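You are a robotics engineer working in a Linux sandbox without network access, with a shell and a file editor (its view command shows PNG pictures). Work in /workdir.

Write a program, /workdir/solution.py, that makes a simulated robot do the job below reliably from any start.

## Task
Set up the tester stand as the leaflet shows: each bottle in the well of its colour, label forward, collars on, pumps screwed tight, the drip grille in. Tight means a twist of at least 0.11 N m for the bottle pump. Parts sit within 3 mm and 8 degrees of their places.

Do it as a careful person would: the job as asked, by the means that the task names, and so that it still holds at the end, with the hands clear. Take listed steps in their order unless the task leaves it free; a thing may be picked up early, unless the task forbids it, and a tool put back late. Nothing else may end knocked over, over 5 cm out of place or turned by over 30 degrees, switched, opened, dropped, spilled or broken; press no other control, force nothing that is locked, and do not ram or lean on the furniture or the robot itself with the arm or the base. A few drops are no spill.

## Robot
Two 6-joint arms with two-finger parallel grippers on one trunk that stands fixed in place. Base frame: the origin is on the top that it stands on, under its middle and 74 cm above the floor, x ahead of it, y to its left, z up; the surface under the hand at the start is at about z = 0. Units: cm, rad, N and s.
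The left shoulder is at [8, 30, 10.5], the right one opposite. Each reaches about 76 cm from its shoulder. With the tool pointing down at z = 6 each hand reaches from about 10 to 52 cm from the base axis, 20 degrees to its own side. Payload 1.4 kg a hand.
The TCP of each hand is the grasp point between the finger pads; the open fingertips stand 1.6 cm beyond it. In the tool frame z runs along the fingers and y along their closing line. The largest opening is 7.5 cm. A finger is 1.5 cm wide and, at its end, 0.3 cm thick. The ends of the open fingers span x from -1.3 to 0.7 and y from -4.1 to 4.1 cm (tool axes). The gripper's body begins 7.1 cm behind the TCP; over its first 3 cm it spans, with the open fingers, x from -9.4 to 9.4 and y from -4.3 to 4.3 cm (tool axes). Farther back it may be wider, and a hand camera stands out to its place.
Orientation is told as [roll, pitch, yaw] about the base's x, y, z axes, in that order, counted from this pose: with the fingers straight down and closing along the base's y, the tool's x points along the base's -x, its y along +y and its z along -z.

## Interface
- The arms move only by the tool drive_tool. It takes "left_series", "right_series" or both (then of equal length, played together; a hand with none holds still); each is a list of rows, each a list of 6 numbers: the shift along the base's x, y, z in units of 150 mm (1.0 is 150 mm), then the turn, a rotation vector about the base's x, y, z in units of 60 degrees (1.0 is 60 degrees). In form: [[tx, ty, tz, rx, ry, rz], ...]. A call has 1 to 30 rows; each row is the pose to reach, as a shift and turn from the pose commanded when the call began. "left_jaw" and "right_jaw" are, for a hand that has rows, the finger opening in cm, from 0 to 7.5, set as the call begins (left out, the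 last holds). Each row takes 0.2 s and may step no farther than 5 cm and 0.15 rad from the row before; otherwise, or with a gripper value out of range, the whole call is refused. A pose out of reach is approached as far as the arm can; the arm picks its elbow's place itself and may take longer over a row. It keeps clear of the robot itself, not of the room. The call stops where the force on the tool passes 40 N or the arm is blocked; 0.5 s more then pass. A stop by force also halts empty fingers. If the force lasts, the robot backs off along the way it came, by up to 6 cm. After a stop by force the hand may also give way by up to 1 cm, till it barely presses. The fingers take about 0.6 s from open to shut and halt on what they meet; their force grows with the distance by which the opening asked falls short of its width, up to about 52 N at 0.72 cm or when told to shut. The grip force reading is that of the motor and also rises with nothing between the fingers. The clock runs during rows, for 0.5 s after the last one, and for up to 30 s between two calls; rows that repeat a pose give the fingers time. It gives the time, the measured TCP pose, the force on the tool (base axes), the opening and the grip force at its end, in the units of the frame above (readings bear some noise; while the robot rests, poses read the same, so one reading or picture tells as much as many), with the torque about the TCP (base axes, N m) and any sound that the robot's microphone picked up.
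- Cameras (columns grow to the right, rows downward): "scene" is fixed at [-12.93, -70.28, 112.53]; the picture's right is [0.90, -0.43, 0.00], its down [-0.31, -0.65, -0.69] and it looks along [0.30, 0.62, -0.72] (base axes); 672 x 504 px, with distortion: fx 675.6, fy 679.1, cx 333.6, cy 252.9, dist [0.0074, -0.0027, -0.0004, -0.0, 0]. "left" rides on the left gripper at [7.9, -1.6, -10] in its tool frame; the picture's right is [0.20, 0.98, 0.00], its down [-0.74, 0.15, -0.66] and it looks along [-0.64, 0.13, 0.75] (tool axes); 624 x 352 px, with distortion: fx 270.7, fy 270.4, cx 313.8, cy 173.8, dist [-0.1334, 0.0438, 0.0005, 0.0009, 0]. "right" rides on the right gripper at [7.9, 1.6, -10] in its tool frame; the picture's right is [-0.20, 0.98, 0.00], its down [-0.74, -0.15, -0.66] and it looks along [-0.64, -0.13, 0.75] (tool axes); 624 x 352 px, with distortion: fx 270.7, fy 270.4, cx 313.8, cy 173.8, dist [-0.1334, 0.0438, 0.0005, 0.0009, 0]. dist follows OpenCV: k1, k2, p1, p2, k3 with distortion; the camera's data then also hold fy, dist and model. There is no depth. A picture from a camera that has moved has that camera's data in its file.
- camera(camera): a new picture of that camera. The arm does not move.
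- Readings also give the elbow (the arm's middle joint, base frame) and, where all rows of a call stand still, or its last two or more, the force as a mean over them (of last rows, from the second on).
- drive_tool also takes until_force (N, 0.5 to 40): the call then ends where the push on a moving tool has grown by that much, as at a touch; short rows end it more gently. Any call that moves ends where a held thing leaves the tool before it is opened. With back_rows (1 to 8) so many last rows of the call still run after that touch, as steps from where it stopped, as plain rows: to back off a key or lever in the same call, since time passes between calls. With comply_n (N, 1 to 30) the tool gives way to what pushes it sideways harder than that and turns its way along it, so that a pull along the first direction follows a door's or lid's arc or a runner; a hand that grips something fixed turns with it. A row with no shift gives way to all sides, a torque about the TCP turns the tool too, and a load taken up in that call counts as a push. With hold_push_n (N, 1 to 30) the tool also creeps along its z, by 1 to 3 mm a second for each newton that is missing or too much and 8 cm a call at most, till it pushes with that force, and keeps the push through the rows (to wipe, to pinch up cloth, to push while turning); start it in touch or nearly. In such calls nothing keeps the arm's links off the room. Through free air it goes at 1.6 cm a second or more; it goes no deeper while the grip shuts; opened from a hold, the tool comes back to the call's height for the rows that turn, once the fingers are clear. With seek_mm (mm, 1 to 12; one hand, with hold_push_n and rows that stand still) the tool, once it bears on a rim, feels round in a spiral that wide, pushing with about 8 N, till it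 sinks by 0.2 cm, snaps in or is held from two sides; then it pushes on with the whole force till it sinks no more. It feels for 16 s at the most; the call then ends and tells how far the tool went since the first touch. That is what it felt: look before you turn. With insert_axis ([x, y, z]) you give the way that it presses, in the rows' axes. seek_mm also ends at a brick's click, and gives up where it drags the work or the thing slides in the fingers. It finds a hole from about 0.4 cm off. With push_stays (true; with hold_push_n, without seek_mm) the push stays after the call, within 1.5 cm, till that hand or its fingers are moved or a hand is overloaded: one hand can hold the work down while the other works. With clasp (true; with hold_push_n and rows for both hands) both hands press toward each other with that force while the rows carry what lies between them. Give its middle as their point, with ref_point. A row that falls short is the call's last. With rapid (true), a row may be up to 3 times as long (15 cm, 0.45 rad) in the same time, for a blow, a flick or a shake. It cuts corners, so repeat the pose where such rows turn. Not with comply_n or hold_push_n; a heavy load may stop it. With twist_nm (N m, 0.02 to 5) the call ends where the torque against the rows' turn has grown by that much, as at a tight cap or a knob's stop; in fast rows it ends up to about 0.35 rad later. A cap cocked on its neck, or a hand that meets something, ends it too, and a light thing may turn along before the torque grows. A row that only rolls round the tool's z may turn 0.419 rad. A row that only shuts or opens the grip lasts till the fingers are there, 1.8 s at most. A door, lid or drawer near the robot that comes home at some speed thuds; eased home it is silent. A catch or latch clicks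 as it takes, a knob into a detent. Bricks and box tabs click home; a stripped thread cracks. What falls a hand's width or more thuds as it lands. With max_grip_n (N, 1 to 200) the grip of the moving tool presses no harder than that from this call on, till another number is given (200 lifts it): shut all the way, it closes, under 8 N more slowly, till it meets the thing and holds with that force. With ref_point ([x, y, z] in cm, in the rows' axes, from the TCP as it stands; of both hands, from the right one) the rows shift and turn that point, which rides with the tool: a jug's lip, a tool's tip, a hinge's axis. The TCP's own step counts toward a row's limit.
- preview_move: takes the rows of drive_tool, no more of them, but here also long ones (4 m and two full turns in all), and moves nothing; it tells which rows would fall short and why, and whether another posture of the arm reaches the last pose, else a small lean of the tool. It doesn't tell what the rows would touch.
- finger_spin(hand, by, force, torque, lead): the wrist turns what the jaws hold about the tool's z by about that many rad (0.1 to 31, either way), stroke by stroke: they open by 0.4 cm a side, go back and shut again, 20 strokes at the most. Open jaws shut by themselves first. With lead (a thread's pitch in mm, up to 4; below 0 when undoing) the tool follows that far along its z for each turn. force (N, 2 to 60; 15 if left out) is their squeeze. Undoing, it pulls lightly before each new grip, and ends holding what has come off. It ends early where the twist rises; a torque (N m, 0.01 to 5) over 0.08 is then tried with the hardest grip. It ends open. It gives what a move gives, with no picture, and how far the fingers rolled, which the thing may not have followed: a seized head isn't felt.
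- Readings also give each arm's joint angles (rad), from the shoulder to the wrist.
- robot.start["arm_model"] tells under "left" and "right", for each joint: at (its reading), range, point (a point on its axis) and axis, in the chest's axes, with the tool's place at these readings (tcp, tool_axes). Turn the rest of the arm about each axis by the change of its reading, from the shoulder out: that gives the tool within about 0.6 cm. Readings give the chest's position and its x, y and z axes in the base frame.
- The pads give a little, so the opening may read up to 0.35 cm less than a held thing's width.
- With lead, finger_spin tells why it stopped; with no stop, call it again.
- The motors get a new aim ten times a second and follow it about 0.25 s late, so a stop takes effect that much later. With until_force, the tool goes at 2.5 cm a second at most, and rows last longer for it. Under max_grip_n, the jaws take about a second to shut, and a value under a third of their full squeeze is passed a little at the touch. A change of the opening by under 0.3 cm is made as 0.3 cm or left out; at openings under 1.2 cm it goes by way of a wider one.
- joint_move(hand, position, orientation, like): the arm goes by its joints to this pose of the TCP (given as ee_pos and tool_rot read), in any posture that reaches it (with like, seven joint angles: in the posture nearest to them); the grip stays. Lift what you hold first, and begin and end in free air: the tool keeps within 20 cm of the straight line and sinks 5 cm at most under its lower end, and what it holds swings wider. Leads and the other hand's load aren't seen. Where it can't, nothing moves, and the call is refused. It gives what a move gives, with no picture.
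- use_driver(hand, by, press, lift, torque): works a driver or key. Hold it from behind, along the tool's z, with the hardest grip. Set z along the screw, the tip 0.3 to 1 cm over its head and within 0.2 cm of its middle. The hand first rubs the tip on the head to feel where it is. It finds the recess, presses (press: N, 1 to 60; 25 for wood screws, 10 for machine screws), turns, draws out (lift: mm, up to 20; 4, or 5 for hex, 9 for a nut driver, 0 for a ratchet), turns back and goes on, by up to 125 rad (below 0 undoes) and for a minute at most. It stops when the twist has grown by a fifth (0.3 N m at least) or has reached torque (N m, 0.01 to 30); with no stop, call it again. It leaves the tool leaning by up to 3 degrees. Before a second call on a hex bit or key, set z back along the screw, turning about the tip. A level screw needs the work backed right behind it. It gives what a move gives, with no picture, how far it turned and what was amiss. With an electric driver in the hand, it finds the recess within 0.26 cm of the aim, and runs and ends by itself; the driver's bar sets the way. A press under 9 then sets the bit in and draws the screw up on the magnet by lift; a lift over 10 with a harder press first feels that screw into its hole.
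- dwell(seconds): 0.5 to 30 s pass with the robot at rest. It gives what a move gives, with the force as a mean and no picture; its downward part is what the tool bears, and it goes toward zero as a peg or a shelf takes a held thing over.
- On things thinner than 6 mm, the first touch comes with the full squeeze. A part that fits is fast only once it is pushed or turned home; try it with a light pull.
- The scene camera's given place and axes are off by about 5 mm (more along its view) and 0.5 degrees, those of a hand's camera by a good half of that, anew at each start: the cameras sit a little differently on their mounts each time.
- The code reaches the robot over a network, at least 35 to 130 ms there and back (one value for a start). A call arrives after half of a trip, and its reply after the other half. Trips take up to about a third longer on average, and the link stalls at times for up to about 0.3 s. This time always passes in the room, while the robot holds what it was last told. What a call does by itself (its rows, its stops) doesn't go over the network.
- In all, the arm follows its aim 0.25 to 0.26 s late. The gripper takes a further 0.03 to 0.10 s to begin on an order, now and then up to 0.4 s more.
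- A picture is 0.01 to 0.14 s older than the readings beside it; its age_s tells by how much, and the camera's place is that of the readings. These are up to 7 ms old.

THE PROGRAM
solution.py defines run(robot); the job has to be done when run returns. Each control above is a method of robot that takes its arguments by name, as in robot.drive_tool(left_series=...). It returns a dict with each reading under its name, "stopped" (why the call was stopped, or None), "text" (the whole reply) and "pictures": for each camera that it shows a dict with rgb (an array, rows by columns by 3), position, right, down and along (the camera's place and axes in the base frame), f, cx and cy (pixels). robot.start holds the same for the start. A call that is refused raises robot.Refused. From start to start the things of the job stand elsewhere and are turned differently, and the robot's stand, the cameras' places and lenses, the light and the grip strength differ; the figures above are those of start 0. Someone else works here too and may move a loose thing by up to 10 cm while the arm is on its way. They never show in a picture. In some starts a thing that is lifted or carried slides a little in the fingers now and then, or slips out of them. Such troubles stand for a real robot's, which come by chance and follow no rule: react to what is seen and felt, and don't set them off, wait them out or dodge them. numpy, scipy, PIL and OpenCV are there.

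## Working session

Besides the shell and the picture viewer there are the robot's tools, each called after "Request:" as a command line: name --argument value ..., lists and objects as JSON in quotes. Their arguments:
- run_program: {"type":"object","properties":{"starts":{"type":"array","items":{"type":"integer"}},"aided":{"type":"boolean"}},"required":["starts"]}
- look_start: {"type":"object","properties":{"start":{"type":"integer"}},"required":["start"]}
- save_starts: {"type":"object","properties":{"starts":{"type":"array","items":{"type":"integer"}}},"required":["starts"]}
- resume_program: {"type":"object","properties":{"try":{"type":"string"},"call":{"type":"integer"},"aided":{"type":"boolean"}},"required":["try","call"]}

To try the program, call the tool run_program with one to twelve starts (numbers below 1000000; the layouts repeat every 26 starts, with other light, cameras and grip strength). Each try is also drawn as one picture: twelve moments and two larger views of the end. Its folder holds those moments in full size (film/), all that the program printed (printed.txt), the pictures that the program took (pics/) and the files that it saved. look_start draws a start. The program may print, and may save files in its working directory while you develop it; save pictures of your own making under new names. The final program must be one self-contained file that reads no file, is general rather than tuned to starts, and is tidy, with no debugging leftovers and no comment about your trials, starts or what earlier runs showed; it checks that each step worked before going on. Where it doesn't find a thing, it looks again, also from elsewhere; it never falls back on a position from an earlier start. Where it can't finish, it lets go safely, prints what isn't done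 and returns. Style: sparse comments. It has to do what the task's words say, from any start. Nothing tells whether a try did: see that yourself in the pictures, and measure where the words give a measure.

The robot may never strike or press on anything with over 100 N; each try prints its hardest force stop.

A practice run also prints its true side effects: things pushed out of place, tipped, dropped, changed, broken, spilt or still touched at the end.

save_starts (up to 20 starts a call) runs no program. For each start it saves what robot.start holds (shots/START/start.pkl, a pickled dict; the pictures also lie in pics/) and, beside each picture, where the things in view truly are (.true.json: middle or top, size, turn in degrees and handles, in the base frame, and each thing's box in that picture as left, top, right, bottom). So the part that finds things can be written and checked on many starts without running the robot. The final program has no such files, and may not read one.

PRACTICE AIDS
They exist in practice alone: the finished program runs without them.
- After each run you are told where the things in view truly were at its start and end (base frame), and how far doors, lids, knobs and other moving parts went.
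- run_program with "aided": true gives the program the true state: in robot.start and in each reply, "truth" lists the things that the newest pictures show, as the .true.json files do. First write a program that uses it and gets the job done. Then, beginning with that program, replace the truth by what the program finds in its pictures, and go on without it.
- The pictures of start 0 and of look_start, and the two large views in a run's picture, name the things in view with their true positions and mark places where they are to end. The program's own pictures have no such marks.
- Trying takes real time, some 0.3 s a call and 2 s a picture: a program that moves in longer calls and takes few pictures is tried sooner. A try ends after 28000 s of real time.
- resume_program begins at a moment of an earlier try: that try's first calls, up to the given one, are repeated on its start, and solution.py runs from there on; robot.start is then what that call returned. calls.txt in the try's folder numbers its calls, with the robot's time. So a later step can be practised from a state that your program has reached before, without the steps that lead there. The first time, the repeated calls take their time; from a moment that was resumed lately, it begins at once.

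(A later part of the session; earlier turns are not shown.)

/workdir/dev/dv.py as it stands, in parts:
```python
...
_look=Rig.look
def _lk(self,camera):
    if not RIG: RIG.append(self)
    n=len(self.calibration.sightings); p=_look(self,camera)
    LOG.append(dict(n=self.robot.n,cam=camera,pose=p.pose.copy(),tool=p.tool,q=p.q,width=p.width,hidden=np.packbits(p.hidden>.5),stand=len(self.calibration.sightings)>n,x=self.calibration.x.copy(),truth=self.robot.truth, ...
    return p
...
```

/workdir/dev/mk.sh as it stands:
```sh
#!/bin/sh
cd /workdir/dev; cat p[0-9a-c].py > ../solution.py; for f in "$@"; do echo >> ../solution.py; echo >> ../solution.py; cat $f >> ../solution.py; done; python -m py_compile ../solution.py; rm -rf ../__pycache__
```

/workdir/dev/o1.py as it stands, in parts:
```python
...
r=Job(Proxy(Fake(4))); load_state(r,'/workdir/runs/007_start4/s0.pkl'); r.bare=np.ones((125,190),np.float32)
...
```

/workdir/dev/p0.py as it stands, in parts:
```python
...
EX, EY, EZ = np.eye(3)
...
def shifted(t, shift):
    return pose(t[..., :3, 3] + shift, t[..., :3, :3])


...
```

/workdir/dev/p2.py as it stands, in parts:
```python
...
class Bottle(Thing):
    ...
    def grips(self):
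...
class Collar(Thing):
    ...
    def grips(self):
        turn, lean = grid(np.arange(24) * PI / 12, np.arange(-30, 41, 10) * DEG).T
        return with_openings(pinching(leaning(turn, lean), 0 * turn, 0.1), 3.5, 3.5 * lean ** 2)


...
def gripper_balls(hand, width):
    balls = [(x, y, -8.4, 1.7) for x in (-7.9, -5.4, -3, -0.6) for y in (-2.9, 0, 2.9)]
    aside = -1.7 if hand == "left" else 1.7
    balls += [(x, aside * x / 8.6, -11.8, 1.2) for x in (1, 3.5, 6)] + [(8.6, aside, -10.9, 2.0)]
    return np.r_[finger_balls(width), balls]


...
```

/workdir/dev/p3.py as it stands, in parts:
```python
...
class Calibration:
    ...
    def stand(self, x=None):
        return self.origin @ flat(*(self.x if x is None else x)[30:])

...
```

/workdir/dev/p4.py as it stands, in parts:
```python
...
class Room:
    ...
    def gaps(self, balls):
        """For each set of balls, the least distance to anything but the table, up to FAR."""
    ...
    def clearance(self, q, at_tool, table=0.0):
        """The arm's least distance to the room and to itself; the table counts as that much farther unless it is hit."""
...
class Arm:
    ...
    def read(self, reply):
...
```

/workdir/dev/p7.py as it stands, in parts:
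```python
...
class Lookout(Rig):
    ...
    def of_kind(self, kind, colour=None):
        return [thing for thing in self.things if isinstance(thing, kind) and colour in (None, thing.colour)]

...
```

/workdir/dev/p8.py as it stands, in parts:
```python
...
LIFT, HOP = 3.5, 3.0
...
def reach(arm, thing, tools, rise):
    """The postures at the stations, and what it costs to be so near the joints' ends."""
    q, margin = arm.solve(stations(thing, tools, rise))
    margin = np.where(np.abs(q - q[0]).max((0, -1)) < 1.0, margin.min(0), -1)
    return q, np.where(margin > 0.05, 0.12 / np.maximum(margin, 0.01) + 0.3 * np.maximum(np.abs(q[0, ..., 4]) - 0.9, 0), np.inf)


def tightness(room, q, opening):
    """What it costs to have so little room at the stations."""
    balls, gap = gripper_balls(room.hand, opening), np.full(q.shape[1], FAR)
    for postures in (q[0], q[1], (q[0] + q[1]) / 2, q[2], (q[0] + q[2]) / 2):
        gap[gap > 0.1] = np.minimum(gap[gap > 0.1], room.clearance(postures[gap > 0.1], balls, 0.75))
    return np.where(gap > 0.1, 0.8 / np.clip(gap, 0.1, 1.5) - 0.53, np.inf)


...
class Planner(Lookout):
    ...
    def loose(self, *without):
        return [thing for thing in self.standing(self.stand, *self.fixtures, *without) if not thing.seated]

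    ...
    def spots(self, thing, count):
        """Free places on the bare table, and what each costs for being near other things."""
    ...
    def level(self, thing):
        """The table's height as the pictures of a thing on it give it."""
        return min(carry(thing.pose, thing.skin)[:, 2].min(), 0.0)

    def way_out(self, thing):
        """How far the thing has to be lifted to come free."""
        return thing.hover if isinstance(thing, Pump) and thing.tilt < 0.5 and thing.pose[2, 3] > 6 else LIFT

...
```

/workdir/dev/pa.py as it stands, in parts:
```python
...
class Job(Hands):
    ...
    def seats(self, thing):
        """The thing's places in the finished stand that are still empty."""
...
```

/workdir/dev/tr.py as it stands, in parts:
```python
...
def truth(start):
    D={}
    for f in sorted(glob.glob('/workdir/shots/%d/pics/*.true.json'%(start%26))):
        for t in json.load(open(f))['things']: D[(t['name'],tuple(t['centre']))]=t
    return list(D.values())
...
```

```bash
cd /workdir/dev; cat p8.py p9.py pa.py
```

```text
# ---------------------------------------------------------------- planning moves

# grip is the tool's pose in the thing's frame, target the thing's pose in the stand's frame
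Move = namedtuple("Move", "cost thing arm grip opening width target final")
LIFT, HOP = 3.5, 3.0


def stations(thing, tools, rise):
    """The tool at the thing, backed off it, and lifting it."""
    return np.array([tools, tools @ pose((0, 0, -thing.BACK)), shifted(tools, np.asarray(rise)[..., None] * EZ)])


def reach(arm, thing, tools, rise):
    """The postures at the stations, and what it costs to be so near the joints' ends."""
    q, margin = arm.solve(stations(thing, tools, rise))
    margin = np.where(np.abs(q - q[0]).max((0, -1)) < 1.0, margin.min(0), -1)
    return q, np.where(margin > 0.05, 0.12 / np.maximum(margin, 0.01) + 0.3 * np.maximum(np.abs(q[0, ..., 4]) - 0.9, 0), np.inf)


def tightness(room, q, opening):
    """What it costs to have so little room at the stations."""
    balls, gap = gripper_balls(room.hand, opening), np.full(q.shape[1], FAR)
    for postures in (q[0], q[1], (q[0] + q[1]) / 2, q[2], (q[0] + q[2]) / 2):
        gap[gap > 0.1] = np.minimum(gap[gap > 0.1], room.clearance(postures[gap > 0.1], balls, 0.75))
    return np.where(gap > 0.1, 0.8 / np.clip(gap, 0.1, 1.5) - 0.53, np.inf)


def chain_costs(costs, stops, taking, lying, holding):
    """The least costs, from given ones on, of having a thing lie at each place and of having it in each hold."""
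    for _ in range(3):
        holding = np.minimum(holding, (lying[:, None] + costs).min(0) + taking)
        lying = np.minimum(lying, (holding + costs).min(1) + stops)
    return lying, holding


class Planner(Lookout):
    """Chooses arms and grips, and spots on the table where a thing is put down to be taken anew."""

    def holder(self, thing):
        return next((arm for arm in self.arms.values() if arm.load is thing), None)

    def loose(self, *without):
        return [thing for thing in self.standing(self.stand, *self.fixtures, *without) if not thing.seated]

    def gaps(self, thing, places, others):
        """How far the thing would be from the others at each place."""
        points = carry(places, thing.skin)
        return Room(None, others, []).gaps(np.concatenate([points, 0 * points[..., :1]], -1))

    def spots(self, thing, count):
        """Free places on the bare table, and what each costs for being near other things."""
        cells = self.cells[self.random.integers(len(self.cells), size=6 * count)]
        cells = cells + self.random.uniform(-1.7, 1.7, cells.shape)
        places = hinge(2, self.random.uniform(-PI, PI, len(cells)), cells * (1, 1, 0)) @ thing.resting()
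        points = carry(places, thing.skin[::1 + len(thing.skin) // 16])
        out = np.array([norm(points[..., :2] - base[:2]) for base in (*BASES.values(), MAST[0])])
        places = places[self.is_bare(points).all(1) & (out.min((0, 2)) > 10) & (out[:2].mean(2).min(0) < 56)][:3 * count]
        gaps = self.gaps(thing, places, self.standing(thing))
        keep = np.flatnonzero(gaps > 1.2)[:count]
        return places[keep], 0.8 * (FAR - gaps[keep])

    def first_move(self, thing, seats, spots, spot_costs, aside):
        """The first move of the cheapest chain to a seat; room for the hand is checked only where a good chain needs it."""
        holder, arms, grips = self.holder(thing), list(self.arms.values()), thing.grips()
        if holder:
            grips = Grips(*map(np.concatenate, zip(with_openings(inv(holder.grip)[None], holder.width, np.zeros(1)), grips)))
        places, count = np.r_[[thing.pose], seats, spots], len(grips.cost)
        sizes = 1, len(seats), len(spots)
        rises = np.repeat([self.way_out(thing), thing.hover, LIFT], sizes)[:, None]
        q, costs = zip(*(reach(arm, thing, places[:, None] @ grips.tool, rises) for arm in arms))
        q, costs = np.concatenate(q, 2), np.concatenate(costs, 1)
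        rooms = [self.room(arm, thing, alone=True) for arm in arms]
        taking = np.tile(HOP + grips.cost + self.random.uniform(0, min(thing.failures, 3), count), 2)
        stops = np.r_[np.inf, np.full(len(seats), np.inf), spot_costs]
        start, held = np.repeat([np.inf if holder else 0, np.inf, np.inf], sizes), np.full(2 * count, np.inf)
        if holder:
            held[arms.index(holder) * count + np.arange(2)] = grips.cost[:2]
        ends = np.repeat([np.inf, 0, 20 if aside else np.inf], sizes)
        known = np.isinf(costs)
        for _ in range(60):
            before, into = chain_costs(costs, stops, taking, start, held)
            after, onward = chain_costs(costs, stops, taking, ends, np.full(2 * count, np.inf))
            after[1:1 + len(seats)] = np.inf if aside else 0
            first = held if holder else costs[0] + taking
            totals = first + costs + after[:, None]
            i, j = np.unravel_index(totals.argmin(), totals.shape)
            if np.isinf(totals[i, j]):
                return None
            through = costs + np.minimum(before[:, None] + onward, into + after[:, None])
            through[0, j] = through[i, j] = 0
            through[known] = np.inf
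            if through.min() > totals[i, j] + 1e-6 or (known[[0, i], j].all() and i <= len(seats)):
                break
            rows, holds = np.unravel_index(np.argsort(through, axis=None)[:min(150, np.isfinite(through).sum())], costs.shape)
            known[rows, holds] = True
            for side, opening in set(zip(holds // count, grips.opening[holds % count])):
                own = (holds // count == side) & (grips.opening[holds % count] == opening)
                for level, part in ((self.level(thing), own & (rows == 0)), (0.0, own & (rows > 0))):
                    rooms[side].ground = level
                    costs[rows[part], holds[part]] += tightness(rooms[side], q[:, rows[part], holds[part]], opening)
        else:
            return None
        return Move(totals[i, j], thing, arms[j // count], *(column[j % count] for column in (grips.tool, grips.opening, grips.width)),
                    inv(self.stand.pose) @ places[i], i <= len(seats))

    def level(self, thing):
        """The table's height as the pictures of a thing on it give it."""
        return min(carry(thing.pose, thing.skin)[:, 2].min(), 0.0)

    def way_out(self, thing):
        """How far the thing has to be lifted to come free."""
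        return thing.hover if isinstance(thing, Pump) and thing.tilt < 0.5 and thing.pose[2, 3] > 6 else LIFT

    def plan(self, thing, seats, aside=False):
        """A move that brings the thing to one of the seats or nearer to it; aside, only to a spot where it can wait."""
        others = self.loose(thing)
        if not aside:
            seats = seats[self.gaps(thing, seats, others) > 0.25]
        if not len(seats):
            return None
        move = None if aside else self.first_move(thing, seats, seats[:0], [], aside)
        for _ in range(2):
            if move is None or (move.final and move.cost > 2 * HOP + 3):
                move = self.first_move(thing, seats, *self.spots(thing, 110000 // len(thing.grips().cost)), aside) or move
        if move and not self.holder(thing):
            covered = self.gaps(thing, shifted(thing.pose, np.outer([1.0, 2.0, 3.0], EZ)), others).min() < -0.1
            move = move._replace(cost=move.cost + 6 * covered + 2 * thing.failures)
        return move


# ---------------------------------------------------------------- taking things and putting them in place

# where an opening is tried for, in units of its play: along the camera's view, and across it
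BESIDE = ((0, 0), (0, 0), (1, 0), (-1, 0), (0, 1), (0, -1), (2, 0), (-2, 0))


def levelled(place, axes):
    """The place, turned about the vertical so that it matches those axes best."""
    match = axes[:2, :2] @ place[:2, :2].T
    return turned(place, math.atan2(match[1, 0] - match[0, 1], np.trace(match)) * EZ, place[:3, 3])


class Hands(Planner):
    def back_off(self, arm, distance):
        arm.line(arm.tool @ pose((0, 0, -distance)))

    def pick(self, move):
        arm, thing = move.arm, move.thing
        self.go(arm, arm.solve(stations(thing, thing.pose @ move.grip, 0)[1])[0], move.opening)
        for back in (1.8, 0):
            planned = thing.pose
            if thing not in self.notice(self.look(arm.hand)):
                raise Trouble(f"the {thing} is not seen where it was")
            room = self.room(arm, thing)
            room.ground = self.level(thing) - 0.2
            q, cost = reach(arm, thing, inv(arm.error) @ thing.pose[None] @ move.grip, LIFT)
            if thing.pose[:3, 0] @ planned[:3, 0] < 0.9 and not isinstance(thing, Collar):
                raise Trouble(f"the {thing} lies otherwise than it seemed")
            if arm.solve(thing.pose @ move.grip)[1] < 0.01 or room.clearance(q[0], gripper_balls(arm.hand, move.opening), 1)[0] < -0.05:
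                raise Trouble(f"the {thing} can't be taken as planned")
            arm.line(thing.pose @ move.grip @ pose((0, 0, -back)), 6)
        arm.settle(thing.pose @ move.grip, 0.2, tries=2)
        arm.jaws(0, thing.SQUEEZE)
        if abs(arm.width - move.width) > 0.45:
            width = arm.width
            arm.let_go(move.opening)
            self.back_off(arm, thing.BACK)
            self.doubt(thing)
            raise Trouble(f"the fingers closed to {width:.1f} cm on the {thing}")
        arm.load, arm.grip, arm.sharp = thing, inv(arm.tool) @ thing.pose, 0.7
        arm.line(shifted(arm.tool, self.way_out(thing) * EZ))
        self.see_load(arm, self.look(arm.hand))

    def height(self, arm, seat):
        return (arm.tool @ arm.grip - seat)[2, 3]

    def hover(self, arm, target, bottle, height, within):
        """Holds the load that high over its target, as the hand's camera sees both; gives the target in the base frame."""
        thing = arm.load
        lowest = thing.skin[thing.skin[:, 2] < thing.skin[:, 2].min() + 0.01] if height > 4 or not bottle else circle(1.2, 0, 4)
        for k in range(4):
            if not self.see_load(arm, self.look(arm.hand, bottle)):
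                raise Trouble(f"the {thing} is not seen in the hand")
            seat = levelled(self.stand.pose @ target, thing.pose) if bottle else self.stand.pose @ target
            tool, marks = shifted(seat, height * EZ) @ inv(arm.grip), carry(arm.grip, np.r_[lowest, [4 * EZ]])
            if arm.miss(tool, marks) < within * (1 + 0.25 * k):
                break
            arm.settle(tool, 0.7 * within, marks)
        return seat

    def sink(self, arm, seat, height):
        """Lowers the load step by step; tells whether it got there without being held up."""
        start = self.height(arm, seat)
        for level in np.linspace(start, height, 2 + int((start - height) / 1.5))[1:]:
            arm.line(shifted(seat, level * EZ) @ inv(arm.grip), 3, free=False)
            if self.height(arm, seat) > max(level, -0.05) + 0.42:
                return False
        return True

    def insert(self, arm, target, bottle):
        """Takes the load through each opening on the way to its seat; where it is held up, lifts it and tries beside."""
        thing, seat = arm.load, self.stand.pose @ target
        for gate in thing.GATES:
            along = unit(-arm.tool[:3, 0] * (1, 1, 0) + arm.tool[:3, 2] * (1, 1, 0)) @ self.stand.pose[:3, :3]
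            for ahead, across in BESIDE:
                arm.line(shifted(seat, (gate.entry + 0.5) * EZ) @ inv(arm.grip), 4)
                offset = gate.play * (ahead * along + across * np.cross(EZ, along))
                seat = self.hover(arm, shifted(target, offset), bottle, gate.entry + 0.4, 0.5 * gate.play)
                if self.sink(arm, seat, gate.inside):
                    break
            else:
                arm.line(shifted(seat, thing.hover * EZ) @ inv(arm.grip), 4)
                raise Trouble(f"the {thing} doesn't go in")
        if gate.inside > thing.RELEASE + 0.2:
            self.sink(arm, seat, thing.RELEASE)
        return seat

    def put(self, move, bottle):
        """Brings the load to the move's target, a seat or a spot on the table, and lets it go there."""
        arm, thing, grip = move.arm, move.thing, move.arm.grip
        above = shifted(self.stand.pose @ move.target, (thing.hover if move.final else LIFT) * EZ)
        upright = (grip[:3, 2], max(thing.tilt, 0.2) + 0.3) if isinstance(thing, Bottle) else None
        self.go(arm, arm.solve(above @ inv(grip))[0], upright=upright)
        picture = self.look(arm.hand, bottle)
        self.see_load(arm, picture)
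        slid = step_between(grip, arm.grip)
        if norm(slid[:3]) > 0.8 or norm(slid[3:]) > 0.15:
            raise Trouble(f"the {thing} has slid in the fingers")
        if move.final:
            place = self.insert(arm, move.target, bottle)
        else:
            self.notice(picture)
            place = self.stand.pose @ move.target
            if self.gaps(thing, place[None], self.standing())[0] < 0.5:
                raise Trouble(f"the spot for the {thing} is taken")
            self.sink(arm, place, -0.8)
        thing.pose, thing.spread = place, np.diag(np.square(thing.SPREAD)) / 8
        arm.let_go(move.opening)
        self.back_off(arm, thing.BACK)
        return self.look(arm.hand, bottle)


# ---------------------------------------------------------------- the job

ORDER = Grille, Bottle, Collar, Pump


class Job(Hands):
    def seated(self, kind):
        return [thing for thing in self.of_kind(kind) if thing.seated]

    def on_bottle(self, bottle, kind):
        return next((thing for thing in self.seated(kind) if norm((thing.pose - bottle.pose)[:2, 3]) < 3), None)

    def seats(self, thing):
        """The thing's places in the finished stand that are still empty."""
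        if isinstance(thing, Grille):
            places = hinge(2, np.array([0, PI]), Stand.TROUGH)
        elif isinstance(thing, Bottle):
            places = pose(Stand.WELLS[[self.stand.colours.index(thing.colour)]])
        else:
            taken = [point(inv(self.stand.pose), other.centre) for other in self.seated(type(thing))]
            places = np.concatenate([hinge(2, np.arange(24) * PI / 12, well + (Pump.REST if isinstance(thing, Pump) else Bottle.SHOULDER) * EZ)
                                     for well in Stand.WELLS if all(abs(other[0] - well[0]) > 3 for other in taken)])
        return self.stand.pose @ places

    def due(self):
        """The kind of thing that the leaflet wants next."""
        return next((kind for kind in ORDER if len(self.seated(kind)) < (1 if kind is Grille else 4)), None)

    def move_for(self, thing):
        unread = isinstance(thing, Bottle) and thing.label < LEGIBLE
        return self.plan(thing, self.seats(thing), aside=unread or not isinstance(thing, self.due()))

    def choose(self):
        """The cheapest move for a thing that is due, else for a thing that is in its way."""
        things = [thing for thing in self.loose() if isinstance(thing, self.due()) and thing.sure]
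        tried = list(things)
        while things:
            moves = [move for move in map(self.move_for, things) if move]
            if moves:
                return min(moves, key=lambda move: move.cost)
            needed = [(thing, np.r_[[thing.pose], self.seats(thing)[::6] if isinstance(thing, self.due()) else [thing.pose]]) for thing in things]
            for near in (0.4, 3.0):
                things = [other for other in self.loose(*tried) if other.sure
                          and any(self.gaps(thing, places, [other]).min() < near for thing, places in needed)]
                if things:
                    break
            tried += things
        return None

    def confirm(self, thing, picture):
        """Tells whether the picture shows the thing in its seat; if not, follows it to where it is."""
        seat, thing.seated = thing.pose, True
        starts = [nudged(seat, np.r_[0, 0, z, tilt, 0]) for z, tilt in [(0, (0, 0))] + [(thing.GATES[-1].entry, tilt[:2]) for tilt in circle(0.15, 0, 4)]]
        if isinstance(thing, Grille):
            starts = [align_grille(picture, start, 0.3, 0, 2) for start in starts[:1]]
        fits = [Fit(thing.draw, start, [picture], (0.4, 0.4, 0.5, 0.1, 0.1, 0.1), (10, 6, 3, 2, 2), covers=self.covers(thing)) for start in starts]
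        fit = max(fits, key=lambda fit: fit.support * (1.15 if fit is fits[0] else 1))
        off = carry(fit.pose, thing.skin[thing.skin[:, 2] >= 0]) - carry(levelled(seat, fit.pose) if isinstance(thing, (Collar, Pump)) else seat, thing.skin[thing.skin[:, 2] >= 0])
        self.last = fit, off
        if fit.quality < 0.3:
            self.doubt(thing)
        elif np.abs(off[:, 2]).max() > 0.45 or norm(off[:, :2].mean(0)) > 0.5:
            thing.pose, thing.seated = fit.pose, False
        return thing.seated

    def deliver(self, thing):
        move = self.move_for(thing) or self.plan(thing, self.seats(thing), aside=True)
        if not move:
            raise Trouble(f"there is no place for the {thing} as it is held")
        place = self.stand.pose @ move.target
        bottle = None
        if move.final and isinstance(thing, (Collar, Pump)):
            bottle = min(self.seated(Bottle), key=lambda bottle: norm((bottle.pose - place)[:2, 3]))
        picture = self.put(move, bottle)
        if not move.final:
            if thing not in self.notice(picture) or (isinstance(thing, Bottle) and thing.label < LEGIBLE):
                self.doubt(thing)
            return
        offset = (thing.pose - self.stand.pose @ move.target)[:3, 3]
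        thing.pose = shifted(thing.pose, -offset)
        if not self.confirm(thing, picture):
            raise Trouble(f"the {thing} is not in its seat")

    def step(self):
        """Takes the next thing, or puts down the one that is held."""
        self.subject = next((arm.load for arm in self.arms.values() if arm.load), None)
        if self.subject:
            return self.deliver(self.subject)
        self.search(*ORDER, pictures=12)
        move = self.choose()
        if not move:
            raise Trouble(f"no {self.due().__name__.lower()} can be taken")
        self.subject = move.thing
        self.pick(move)

    def recover(self):
        if self.subject:
            self.subject.failures += 1
        for arm in self.arms.values():
            if arm.load and arm.width < 1.2:
                thing, arm.load = arm.load, None
                self.doubt(thing)
```

```bash
cd /workdir/dev; cat dv.py e5.py e4.py o1.py lib.py v.py tr.py; cat u.py
```

```text
import pickle as _pk, time as _time, traceback as _tb
np.set_printoptions(precision=3,suppress=True,linewidth=170)
LOG=[]; RIG=[]
def rel(T,G):
    d=step_between(G,T); return '(%.2f %.2f %.2f|%.1f %.1f %.1f)'%(*d[:3],*(d[3:]/DEG))
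def snap(r): return [(type(t).__name__,t.colour,t.pose.copy(),t.sure,t.seated,float(t.merit)) for t in [r.stand]+r.fixtures+r.things if t]
class Proxy:
    def __init__(s,robot): s._r=robot; s.start=robot.start; s.Refused=robot.Refused; s.n=0; s.t=0; s.calls=[]; s.truth=None
    def __getattr__(s,k):
        f=getattr(s._r,k)
        def g(**kw):
            if LOG and 'things' not in LOG[-1] and RIG: LOG[-1]['things']=snap(RIG[0])
            o=f(**kw); s.n+=1; s.t=o.get('time',s.t); s.truth=o.get('truth',getattr(s,'truth',None))
            s.calls.append((s.n,k,{a:b for a,b in kw.items() if 'series' not in a},{a:b for a,b in o.items() if a not in('pictures','truth','arm_model')},{h:a.aim.copy() for h,a in RIG[0].arms.items()} if RIG else None))
            return o
        return g
_look=Rig.look
def _lk(self,camera):
    if not RIG: RIG.append(self)
    n=len(self.calibration.sightings); p=_look(self,camera)
    LOG.append(dict(n=self.robot.n,cam=camera,pose=p.pose.copy(),tool=p.tool,q=p.q,width=p.width,hidden=np.packbits(p.hidden>.5),stand=len(self.calibration.sightings)>n,x=self.calibration.x.copy(),truth=self.robot.truth,grip={h:a.grip.copy() for h,a in self.arms.items() if a.load}))
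    return p
Rig.look=_lk
def say(*a): print('#%d'%RIG[0].robot.n if RIG else '#',*a)
def dump():
    if LOG and RIG: LOG[-1].setdefault('things',snap(RIG[0]))
    _pk.dump(dict(pics=LOG,calls=RIG[0].robot.calls if RIG else []),open('log.pkl','wb'))
def save_state(r,name):
    def plain(o): return {k:v for k,v in o.__dict__.items() if k not in('calibration','robot','skin','load','reply')}
    _pk.dump(dict(n=r.robot.n,cal=plain(r.calibration),arms={h:plain(a) for h,a in r.arms.items()},things=[(type(t).__name__,plain(t)) for t in [r.stand]+r.fixtures+r.things],
      blanks={h:{k:v for k,v in b.__dict__.items() if k in('hidden','pose','focal','centre','dist')} for h,b in r.blanks.items()},cells=r.cells,scanned=r.scanned,bare=r.bare),open(name,'wb'))
def load_state(r,path):
    d=_pk.load(open(path,'rb')); r.calibration.__dict__.update(d['cal']); r.robot.n=d['n']; r.cells,r.scanned=d['cells'],d['scanned']; RIG.append(r); r.bare=d.get("bare",0.)
    for h,a in r.arms.items(): a.__dict__.update(d['arms'][h])
    for h,b in d['blanks'].items(): r.blanks[h]=Picture.__new__(Picture); r.blanks[h].__dict__.update(b)
    L=[]
    for k,v in d['things']: t=globals()[k](v['pose']); t.__dict__.update(v); L.append(t)
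    r.stand,r.fixtures,r.things=L[0],L[1:4],L[4:]
def extra(a): return [l for l in a.reply['text'].split('\n') if not l.startswith(('left','right','time','chest'))]
def wrapm(cls,name,pre=None,post=None):
    f=getattr(cls,name)
    def g(self,*a,**k):
        c=pre(self,*a,**k) if pre else None
        o=f(self,*a,**k)
        if post: post(self,o,c,*a,**k)
        return o
    setattr(cls,name,g)
def desc(m): return '%s %s cost %.1f lean %.0f open %.1f %s'%(m.thing,m.arm.hand,m.cost,math.asin(-m.grip[2,0])/DEG,m.opening,'FINAL' if m.final else 'spot %s'%m.target[:2,3].round())
wrapm(Hands,'pick',lambda s,m:say('PICK',desc(m),m.thing.pose[:3,3].round(),'t %.0f'%s.robot.t),lambda s,o,c,m:say('  held w %.2f q %.2f'%(m.arm.width,m.arm.sharp),rel(inv(m.arm.grip),m.grip)))
wrapm(Hands,'put',lambda s,m,b:say('PUT',desc(m),'t %.0f'%s.robot.t))
wrapm(Rig,'see_load',lambda s,a,p:a.grip,lambda s,o,g,a,p:(not o or norm(step_between(g,a.grip)*(1,1,1,9,9,9))>.45) and say('  load',o,'q %.2f'%a.sharp,rel(a.grip,g)))
wrapm(Hands,'hover',None,lambda s,o,c,a,t,b,h,w:say('  hover',rel(a.tool@a.grip,shifted(o,h*EZ)),'S' if LOG[-1]['stand'] else '','err',rel(a.tool,forward(a.hand,a.q))))
wrapm(Hands,'sink',None,lambda s,o,c,a,seat,h:say('  sink %.1f'%h,o,rel(a.tool@a.grip,seat),a.reply[a.hand+'_contact_force']))
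wrapm(Job,'confirm',None,lambda s,o,c,t,p:say('  CONFIRM',t,o,'q %.2f'%s.last[0].quality,s.last[1].mean(0).round(2),'dz %.2f'%abs(s.last[1][:,2]).max()))
wrapm(Lookout,'doubt',lambda s,t:say('  doubt',t,t.pose[:3,3].round()))
def steps(r,n,until=lambda:False):
    for _ in range(n):
        if until() or not r.due(): break
        try: r.step()
        except Trouble as e: say('TROUBLE',e,[x for a in r.arms.values() for x in extra(a)]); r.recover()
def run(robot):
    r=Job(Proxy(robot))
    try:
        r.get_bearings(); r.search(*ORDER); say('survey',r.robot.t,[(k.__name__,c) for k,c in r.missing()]); save_state(r,'s0.pkl')
        steps(r,45,lambda:len(r.seated(Pump))>1)
    except Exception: print(_tb.format_exc()[-900:])
    dump()
def extra(a): return [l for l in a.reply['text'].split('\n') if not l.startswith(('left','right','time','chest'))]
def see_pump(r,a,p,B):
    pic=r.look(a.hand); cov=r.covers(p,B)
    st=[p.pose@flat(0,0,y) for y in np.arange(12)*PI/6]
    F=[Fit(p.draw,s,[pic],(.4,.4,.3,.03,.03,.3),(8,5,3,2),covers=cov) for s in st]; f=max(F,key=lambda f:f.support); p.pose=f.pose
    refit(r,B,pic,.5); say('  pump q %.2f'%f.quality,rel(p.pose,B.pose))
def run(robot):
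    r=Lookout(Proxy(robot)); load_state(r,'/workdir/runs/008_start4/s3.pkl')
    try:
        a=r.arms['right']; a.aim=a.reading.copy(); a.lost=True
        B=r.of_kind(Bottle,'blue')[0]; p=[t for t in r.of_kind(Pump) if t.seated][0]; r.things=[t for t in r.things if not(isinstance(t,Collar) and t.seated)]
        out=math.atan2(*(p.pose[:3,3]-BASES['right'])[1::-1])
        def tool(yaw,z=2.6,lean=.3): return shifted(pinching(leaning([out+yaw],[lean]),[0],z)[0],point(p.pose,(0,0,3))-3*EZ)
        a.line(shifted(a.tool,1*EZ),jaw=7.2); r.go(a,a.solve(tool(0,5.2))[0]); see_pump(r,a,p,B)
        a.line(tool(0,3.5)); see_pump(r,a,p,B); a.line(tool(0)); save_state(r,'s4.pkl')
        Y=62*DEG
        for k in range(10):
            psi=wrap(2*(yaw_of(p.pose)-out-.4))/2+.4; y0=min(Y,psi+28*DEG)
            now=wrap(yaw_of(a.tool)+PI-out)
            a.follow(a.solve(inv(a.error)@np.array([tool(y) for y in np.linspace(now,y0,3+int(abs(y0-now)/.13))[1:]]))[0]); a.settle(tool(y0),.15,2)
            a.jaws(0,12); T0=a.tool; c=p.pose[:3,3]
            say('stroke',k,'psi %.0f y0 %.0f'%(psi/DEG,y0/DEG),'w',a.width,a.reply['right_grip_force'],rel(a.tool,tool(y0)))
            n=2+int((y0+Y)/.07); path=a.solve(inv(a.error)@np.array([shifted(turned(T0,-t*EZ,c),-min(t,.3)*EZ) for t in np.linspace(0,y0+Y,n)[1:]]))[0]
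            aims,_=a.lead(path); st=a.send(aims,twist_nm=.15); d=displacement(T0,a.tool)
            say('  turned %.0f'%(d[5]/DEG),d[:3],st,a.reply['right_contact_force'],a.reply['right_ft_torque'],((a.aim-a.reading)*1e3).round(),extra(a))
            a.let_go(7.2); see_pump(r,a,p,B)
    except Exception: print(_tb.format_exc()[-900:])
    dump()
from lib import *
import sys
exec(open('dv.py').read().split('def extra')[0])
class Fake:
    def __init__(s,st): s.start=pickle.load(open('/workdir/shots/%d/start.pkl'%st,'rb')); s.Refused=Exception
r=Job(Proxy(Fake(4))); load_state(r,'/workdir/runs/007_start4/s0.pkl'); r.bare=np.ones((125,190),np.float32)
for t in r.things:
    t0=time.time(); m=r.plan(t,r.seats(t)); print(t,m and (round(m.cost,1),m.arm.hand,m.final,m.target[:3,3].round()),'%.1fs'%(time.time()-t0))
t0=time.time(); m=r.plan(t,r.seats(t),True); print(t,m and (round(m.cost,1),m.arm.hand,m.final,m.target[:3,3].round()),'%.1fs'%(time.time()-t0))
from u import *
import glob,time
for _f in sorted(glob.glob('/workdir/dev/p[0-9a-c].py')): exec(compile(open(_f).read(),_f,'exec'))
def rd(o,h): return pose(o[h+'_ee_pos'],Rotation.from_euler('xyz',o[h+'_tool_rot']).as_matrix()@TOOL_DOWN)
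def overlay(pic,draw,T,im=None,k=1,box=(0,0),col=(255,0,0)):
    e=Edges(pic,inv(pic.pose)@T); draw(e)
    for _,P,_,_ in e.parts:
        for p in e.pixels(P): cv2.circle(im,(int(round((p[0]-box[0])*k)),int(round((p[1]-box[1])*k))),1 if k>2.5 else 0,col,-1)
    return im
def crop(pic,P,r,k,items=(),gain=1.3,flip=True):
    c=pic.project([P])[0].round().astype(int); box=(c[0]-r,c[1]-r,c[0]+r,c[1]+r); im=zoom(pic.raw,box,k,0,gain)
    for d,T in items: overlay(pic,d,T,im,k,box)
    return im[::-1,::-1].copy() if flip and pic.raw.shape[0]==352 else im
def tile(L,n): return vcat([hcat(L[i:i+n]) for i in range(0,len(L),n)])
def unpack(d):
    p=Picture.__new__(Picture); p.__dict__.update(d); p.masks={}; return p
def shapefit(make,p0,insts,spread,steps=None,iters=4):
    """insts: list of [T, pics]"""
    K=list(p0); x=np.array([p0[k] for k in K],float)
    for it in range(iters):
        H=np.eye(len(K))/.3**2; g=np.zeros(len(K)); Q=[]
        for I in insts:
            draw=make(dict(zip(K,x))); f=Fit(draw,I[0],I[1],spread,(4,3,2,2) if it else (8,5,3,2)); I[0]=f.pose; Q.append(f.quality)
            Hn=np.zeros((len(K)+6,)*2); gn=np.zeros(len(K)+6)
            for pic in I[1]:
                def pts(xx,T):
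                    e=Edges(pic,inv(pic.pose)@T); make(dict(zip(K,xx)))(e); return e
                e=pts(x,I[0]); F=e.search(3)
                if not F: continue
                P,N,U,w=F; uv=e.pixels(P); r=np.sum((uv-U)*N,1); J=[]
                for k in range(len(K)):
                    e2=pts(x+.02*np.eye(len(K))[k],I[0]); P2=np.concatenate([a[1] for a in e2.parts]); N2=np.concatenate([a[2] for a in e2.parts]); u2=e2.pixels(P2)
                    j=(norm(P[:,None]-P2)+(N@N2.T<.9)*9).argmin(1); J.append(np.clip(np.sum((u2[j]-uv)*unit(N+N2[j]),1)/.02,-30,30)*(norm(P-P2[j])<.3))
                for k in range(6): J.append(np.sum((pic.project(carry(displaced(I[0],1e-3*np.eye(6)[k]),P))-uv)*N,1)/1e-3)
                J=np.array(J).T; W=w/(1+(r/.8)**2); Hn+=J.T@(J*W[:,None]); gn+=J.T@(W*r)
            n=len(K); Hn[n:,n:]+=np.diag(np.array(spread,float)**-2); A=Hn[:n,n:]@np.linalg.inv(Hn[n:,n:]); H+=Hn[:n,:n]-A@Hn[n:,:n]; g+=gn[:n]-A@gn[n:]
        x=x-np.linalg.solve(H,g)
    print({k:round(float(v),3) for k,v in zip(K,x)},'sd',np.sqrt(np.diag(np.linalg.inv(H))),'q',np.round(Q,2))
    return dict(zip(K,x))
def near_pics(P,c,n,h):
    L=[p for p in P if p.camera==h and p.shows(p.project(c+grid([-2,2],[-2,2],[0]))).all()]
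    return sorted(L,key=lambda p:norm(p.pose[:3,3]-c))[:n]
from lib import *
import sys
def runlog(run):
    d=glob.glob('/workdir/runs/%s'%run)[0]; L=pickle.load(open(d+'/log.pkl','rb')); cams=[c[0] for c in L['calls'] if c[1]=='camera']
    for l in L['pics']: l['k']=cams.index(l['n']); l['total']=len(cams)
    return d,L
def getpic(d,l):
    F=sorted((f for f in glob.glob(d+'/pics/*_*.png')),key=lambda f:int(f.split('/')[-1].split('_')[0])); f=F[len(F)-l['total']+l['k']:]
    p=Picture(loadpic(f[0][:-4]),l['cam']); p.pose=l['pose']; p.tool=l['tool']; p.q=l['q']; p.width=l['width']; p.hidden=np.unpackbits(l['hidden']).reshape(p.hidden.shape).astype(np.float32); return p
def things(l):
    L=[]
    for k,c,T,sure,seated,m in l['things']:
        t=globals()[k](T,c); t.sure,t.seated,t.merit=sure,seated,m; L.append(t)
    return L
def show(d,l,k=1.0):
    p=getpic(d,l); im=(255*np.clip(p.rgb*.62,0,1)**.8).astype(np.uint8); im[p.hidden>.5,2]=np.minimum(im[p.hidden>.5,2],230)+25; im=cv2.resize(im,None,fx=k,fy=k,interpolation=cv2.INTER_CUBIC)
    for t in things(l):
        if hasattr(t,'draw') and (p.project(t.centre)>-300).all():
            try: overlay(p,t.draw,t.pose,im,k,(-.5+.5/k,)*2,(255,0,0) if t.sure else (0,255,255))
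            except Exception as e: pass
    if p.camera!='scene': im=im[::-1,::-1].copy()
    cv2.putText(im,'%d %s'%(l['n'],'S' if l['stand'] else ''),(3,14),0,.5,(255,255,0)); return im
if __name__=='__main__':
    d,L=runlog(sys.argv[1]); k=float(sys.argv[2]); N=[int(x) for x in sys.argv[3:]]
    save(tile([show(d,min(L['pics'],key=lambda l:abs(l['n']-n)),k) for n in N],max(1,int(2.6/k))))
from lib import *
def truth(start):
    D={}
    for f in sorted(glob.glob('/workdir/shots/%d/pics/*.true.json'%(start%26))):
        for t in json.load(open(f))['things']: D[(t['name'],tuple(t['centre']))]=t
    return list(D.values())
KN={'Bottle':'tester bottle','Collar':'collar','Pump':'pump','Grille':'grille','Stand':'stand','Leaflet':'leaflet','Rack':'rack'}
def compare(things,start):
    T=truth(start)
    for k,c,P,sure in things:
        C=[t for t in T if KN.get(k,'zz') in t['name']]
        if not C: continue
        t=min(C,key=lambda t:norm(np.array(t['centre'][:2])-P[:2,3]))
        if k=='Pump': ctr=point(P,(.73,0,-1.45)); print(k,sure,(ctr-t['centre']).round(1),'tilt %.0f/%d'%(angle_between(P[:3,2],EZ)/DEG,t['tilt']))
        else: print(k,c,sure,(P[:2,3]-t['centre'][:2]).round(2),'z %.2f'%(P[2,3]-t['foot_top_z'][0]),'yaw %.1f'%(wrap(yaw_of(P)-t['yaw']*DEG)/DEG) if k!='Collar' else '')
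if __name__=='__main__':
    import sys
    d=pickle.load(open(glob.glob('/workdir/runs/%s/s0.pkl'%sys.argv[1])[0],'rb'))
    compare([(k,v['colour'],v['pose'],v['sure']) for k,v in d['things']],int(sys.argv[2]))
import json, numpy as np, cv2, pickle
from scipy.spatial.transform import Rotation as Ro
np.set_printoptions(precision=3,suppress=True,linewidth=170)
def loadpic(base):
    d=json.load(open(base+'.json')); d['rgb']=cv2.imread(base+'.png')[:,:,::-1].copy(); return d
def camT(d):
    R=np.array([d['right'],d['down'],d['along']],float).T; U,_,V=np.linalg.svd(R)
    T=np.eye(4);T[:3,:3]=U@V;T[:3,3]=d['position'];return T
def proj(d,P,T=None):
    T=camT(d) if T is None else T
    c=(np.asarray(P,float)-T[:3,3])@T[:3,:3]; x=c[...,0]/c[...,2];y=c[...,1]/c[...,2]
    k1,k2,p1,p2,k3=d['dist']; r=x*x+y*y; g=1+k1*r+k2*r*r
    return np.stack([d['f']*(x*g+2*p1*x*y+p2*(r+2*x*x))+d['cx'],d['fy']*(y*g+p1*(r+2*y*y)+2*p2*x*y)+d['cy']],-1)
def ray(d,uv,T=None):
    T=camT(d) if T is None else T
    K=np.array([[d['f'],0,d['cx']],[0,d['fy'],d['cy']],[0,0,1]])
    n=cv2.undistortPointsIter(np.array(uv,float).reshape(-1,1,2),K,np.array(d['dist'],float),None,None,(3,50,1e-9)).reshape(-1,2)
    v=np.c_[n,np.ones(len(n))]@T[:3,:3].T; return v/np.linalg.norm(v,axis=1)[:,None]
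def onz(d,uv,z,T=None):
    T=camT(d) if T is None else T
    v=ray(d,uv,T); return T[:3,3]+v*((z-T[2,3])/v[:,2])[:,None]
def zoom(rgb,box,k,grid=10,gain=1.0):
    x0,y0,x1,y1=box
    M=np.array([[k,0,-k*x0],[0,k,-k*y0]],float)
    im=cv2.warpAffine(rgb,M,(int((x1-x0)*k),int((y1-y0)*k)),flags=cv2.INTER_CUBIC)
    im=(255*(im/255.)**(1/gain)).astype(np.uint8)
    if grid:
        for x in range(-(-x0//grid)*grid,x1,grid):
            cv2.line(im,(int((x-x0)*k),0),(int((x-x0)*k),6),(255,0,0)); cv2.putText(im,str(x),(int((x-x0)*k)-10,16),0,.35,(255,0,0))
        for y in range(-(-y0//grid)*grid,y1,grid):
            cv2.line(im,(0,int((y-y0)*k)),(6,int((y-y0)*k)),(255,0,0)); cv2.putText(im,str(y),(8,int((y-y0)*k)+4),0,.35,(255,0,0))
    return im
def save(im,f='/tmp/a.png'): cv2.imwrite(f,np.ascontiguousarray(im[:,:,::-1]))
def vcat(L):
    w=max(i.shape[1] for i in L); return np.vstack([np.pad(i,((0,0),(0,w-i.shape[1]),(0,0))) for i in L])
def hcat(L):
    h=max(i.shape[0] for i in L); return np.hstack([np.pad(i,((0,h-i.shape[0]),(0,0),(0,0))) for i in L])
def scatter(pts,xr,yr,w=260,h=300,title='',gx=None,gy=None):
    im=np.full((h,w,3),255,np.uint8); f=lambda x,y:(int((x-xr[0])/(xr[1]-xr[0])*w),int(h-(y-yr[0])/(yr[1]-yr[0])*h))
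    for y in (gy if gy is not None else np.linspace(*yr,7)): cv2.line(im,f(xr[0],y),f(xr[1],y),(215,215,215)); cv2.putText(im,'%.3g'%y,f(xr[0],y),0,.33,(0,0,0))
    for x in (gx if gx is not None else np.linspace(*xr,5)): cv2.line(im,f(x,yr[0]),f(x,yr[1]),(215,215,215)); cv2.putText(im,'%.3g'%x,(f(x,0)[0],h-3),0,.33,(0,0,0))
    for x,y,c in pts: cv2.circle(im,f(x,y),2,c,-1)
    cv2.putText(im,title,(60,12),0,.45,(0,0,0)); im[:,-1]=0; im[-1]=0; return im
```

View /workdir/start0/pics/000_scene.png

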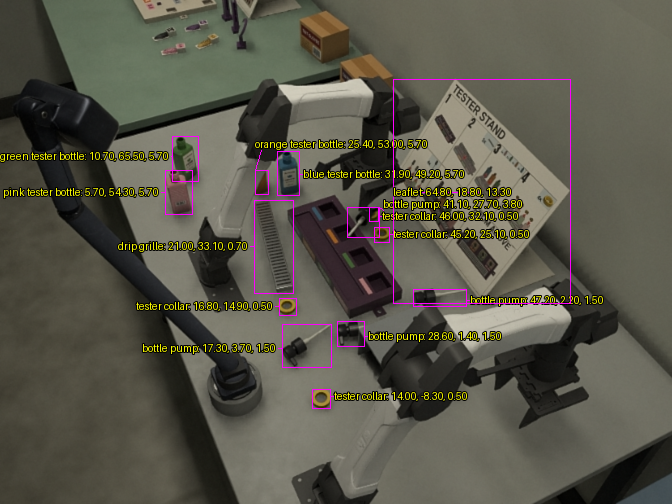

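```bash
cd /workdir/dev; cat > o2.py <<'EOF'
exec(open('o1.py').read().split('for t in r.things')[0])
g=r.of_kind(Grille)[0]; print(g.pose, r.stand.pose); S=r.seats(g); print('gaps',r.gaps(g,S,r.loose(g)))
G=g.grips(); 
for a in r.arms.values():
    for name,P,rise in(('here',g.pose,LIFT),('seat0',S[0],g.hover),('seat1',S[1],g.hover)):
        q,c=reach(a,g,P@G.tool,rise); ok=np.isfinite(c)
        room=r.room(a,g,alone=True); room.ground=r.level(g) if name=='here' else 0
        t=np.array([tightness(room,q[:,[k]],G.opening[k])[0] if ok[k] else np.inf for k in range(len(c))])
        print(a.hand,name,ok.sum(),np.isfinite(t).sum(), 'clear',np.sort([room.clearance(q[0,[k]],gripper_balls(a.hand,G.opening[k]),.75)[0] for k in np.flatnonzero(ok)])[-3:])
print(len(r.spots(g,600)[0]))
EOF
python o2.py
```

```text
[[ 0.291 -0.955  0.057 14.886]
 [ 0.957  0.29  -0.025  5.237]
 [ 0.008  0.062  0.998  0.397]
 [ 0.     0.     0.     1.   ]] [[ -0.013   1.      0.     33.004]
 [ -1.     -0.013   0.    -27.256]
 [  0.      0.      1.      0.   ]
 [  0.      0.      0.      1.   ]]
gaps [3.426 3.426]
left here 80 80 clear [1.696 1.701 1.703]
left seat0 0 0 clear []
left seat1 0 0 clear []
right here 56 56 clear [1.691 1.697 1.7  ]
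right seat0 170 0 clear [-0.07 -0.07 -0.07]
right seat1 170 0 clear [-0.07 -0.07 -0.07]
502
```

```bash
cd /workdir/dev; python - <<'EOF'
from tr import *
for s in range(26):
    T=truth(s)
    print(s,[(t['name'][:6],t['centre'],t.get('tilt'),t.get('foot_top_z')) for t in T if 'grille' in t['name']], [(t['tilt'],t['foot_top_z'][0]) for t in T if 'collar' in t['name'] and (t['tilt']>2 or t['foot_top_z'][0]>.1)], [(t['tilt'],t['foot_top_z'][0]) for t in T if 'tester bottle' in t['name'] and (t['tilt']>2 or t['foot_top_z'][0]>.1)])
EOF
python tr.py 007_start4 4
```

```text
0 [('drip g', [21.0, 33.1, 0.7], 0, [0.0, 1.4])] [] []
1 [('drip g', [33.7, 45.9, 0.7], 0, [0.0, 1.4])] [] []
2 [('drip g', [20.9, 8.0, 0.7], 0, [0.0, 1.4])] [] []
3 [('drip g', [-13.0, 18.4, 0.7], 0, [0.0, 1.4])] [] []
4 [('drip g', [15.1, 5.0, 0.7], 0, [0.0, 1.4])] [] []
5 [('drip g', [16.2, 47.1, 0.7], 0, [0.0, 1.4])] [] []
6 [('drip g', [53.3, 50.3, 0.7], 0, [0.0, 1.4])] [] []
7 [('drip g', [43.2, 43.7, 0.7], 0, [0.0, 1.4])] [] []
8 [('drip g', [35.3, 32.2, 0.7], 0, [0.0, 1.4])] [] []
9 [('drip g', [18.3, 10.6, 0.7], 0, [0.0, 1.4])] [] []
10 [('drip g', [17.6, 39.2, 0.7], 0, [0.0, 1.4])] [] []
11 [('drip g', [21.8, 34.6, 0.7], 0, [0.0, 1.4])] [] []
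12 [('drip g', [28.8, 36.7, 0.7], 0, [0.0, 1.4])] [] []
13 [('drip g', [15.3, -23.6, 0.7], 0, [0.0, 1.4])] [] []
14 [('drip g', [26.0, 23.1, 0.7], 0, [0.0, 1.4])] [] []
15 [('drip g', [20.5, 12.9, 0.7], 0, [0.0, 1.4])] [] []
16 [('drip g', [46.7, 52.6, 0.7], 0, [0.0, 1.4])] [] []
17 [('drip g', [21.0, 4.9, 0.7], 0, [0.0, 1.4])] [] []
18 [('drip g', [16.2, 58.4, 0.7], 0, [0.0, 1.4])] [] []
19 [('drip g', [21.7, 20.4, 0.7], 0, [0.0, 1.4])] [] []
20 [('drip g', [14.1, 39.7, 0.7], 0, [0.0, 1.4])] [] []
21 [('drip g', [24.5, 28.5, 0.7], 0, [0.0, 1.4])] [] []
22 [('drip g', [21.4, 10.6, 0.7], 0, [0.0, 1.4])] [] []
23 [('drip g', [24.4, 31.3, 0.7], 0, [0.0, 1.4])] [] []
24 [('drip g', [10.1, 51.7, 0.7], 0, [0.0, 1.4])] [] []
25 [('drip g', [11.6, 54.5, 0.7], 0, [0.0, 1.4])] [] []
Leaflet None True [-0.84 -0.58] z 0.00 yaw -0.8
Pump True [-0.9  0.  -0.2] tilt 92/93
Bottle pink True [-0.34 -0.32] z -0.20 yaw -2.9
Collar None True [-0.4  -0.07] z 0.46 
Collar None True [-0.58 -0.09] z 0.27 
Collar None True [-0.58 -0.3 ] z 0.27 
Grille None True [-0.21  0.24] z 0.40 yaw 178.1
Bottle green True [-0.14 -0.81] z -0.36 yaw -0.3
Pump True [-1.2 -0.7  0.3] tilt 93/93
Pump True [-1.3 -0.5  0.8] tilt 95/93
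Pump True [-1.4 -0.8  0.3] tilt 94/93
Bottle blue True [-0.09 -0.04] z -0.01 yaw 3.7
Bottle orange True [0.11 0.25] z 0.18 yaw -1.7
Collar None True [-0.97 -0.69] z 0.76 
```

```bash
cd /workdir/dev; python - <<'EOF'
s=open('p8.py').read()
s=s.replace("""        rises = np.repeat([self.way_out(thing), thing.hover, LIFT], sizes)[:, None]
        q, costs = zip(*(reach(arm, thing, places[:, None] @ grips.tool, rises) for arm in arms))""",
"""        rises = np.repeat([self.way_out(thing), thing.hover, LIFT], sizes)[:, None]
        tools = shifted(places, np.outer(np.repeat([0, 0.3, 0], sizes), EZ))[:, None] @ grips.tool
        q, costs = zip(*(reach(arm, thing, tools, rises) for arm in arms))""")
open('p8.py','w').write(s)
s=open('dv.py').read()
s=s.replace("def _lk(self,camera):","def _lk(self,camera,*a):").replace("p=_look(self,camera)","p=_look(self,camera,*a)")
open('dv.py','w').write(s)
EOF
python o1.py; ./mk.sh dv.py e5.py
```

```text
pump (np.float64(3.8), 'right', np.True_, array([-12.,   3.,  11.])) 0.1s
pink bottle (np.float64(5.1), 'right', np.True_, array([12.,  3.,  1.])) 0.0s
collar (np.float64(3.9), 'right', np.True_, array([ 4.,  3., 10.])) 0.2s
collar (np.float64(4.1), 'right', np.True_, array([ 4.,  3., 10.])) 0.2s
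collar (np.float64(4.2), 'right', np.True_, array([-12.,   3.,  10.])) 0.2s
grille (np.float64(7.2), 'right', np.True_, array([ 0., -4.,  2.])) 0.0s
green bottle (np.float64(7.6), 'right', np.True_, array([4., 3., 1.])) 0.0s
pump (np.float64(3.5), 'right', np.True_, array([-12.,   3.,  11.])) 0.1s
pump (np.float64(9.9), 'right', np.True_, array([-4.,  3., 11.])) 1.6s
pump (np.float64(3.4), 'right', np.True_, array([-12.,   3.,  11.])) 0.1s
blue bottle (np.float64(3.9), 'right', np.True_, array([-12.,   3.,   1.])) 0.1s
orange bottle (np.float64(4.5), 'right', np.True_, array([-4.,  3.,  1.])) 0.1s
collar (np.float64(6.6), 'right', np.True_, array([-4.,  3., 10.])) 0.3s
collar (np.float64(11.2), 'right', np.False_, array([ 37., -32.,   0.])) 0.8s
```

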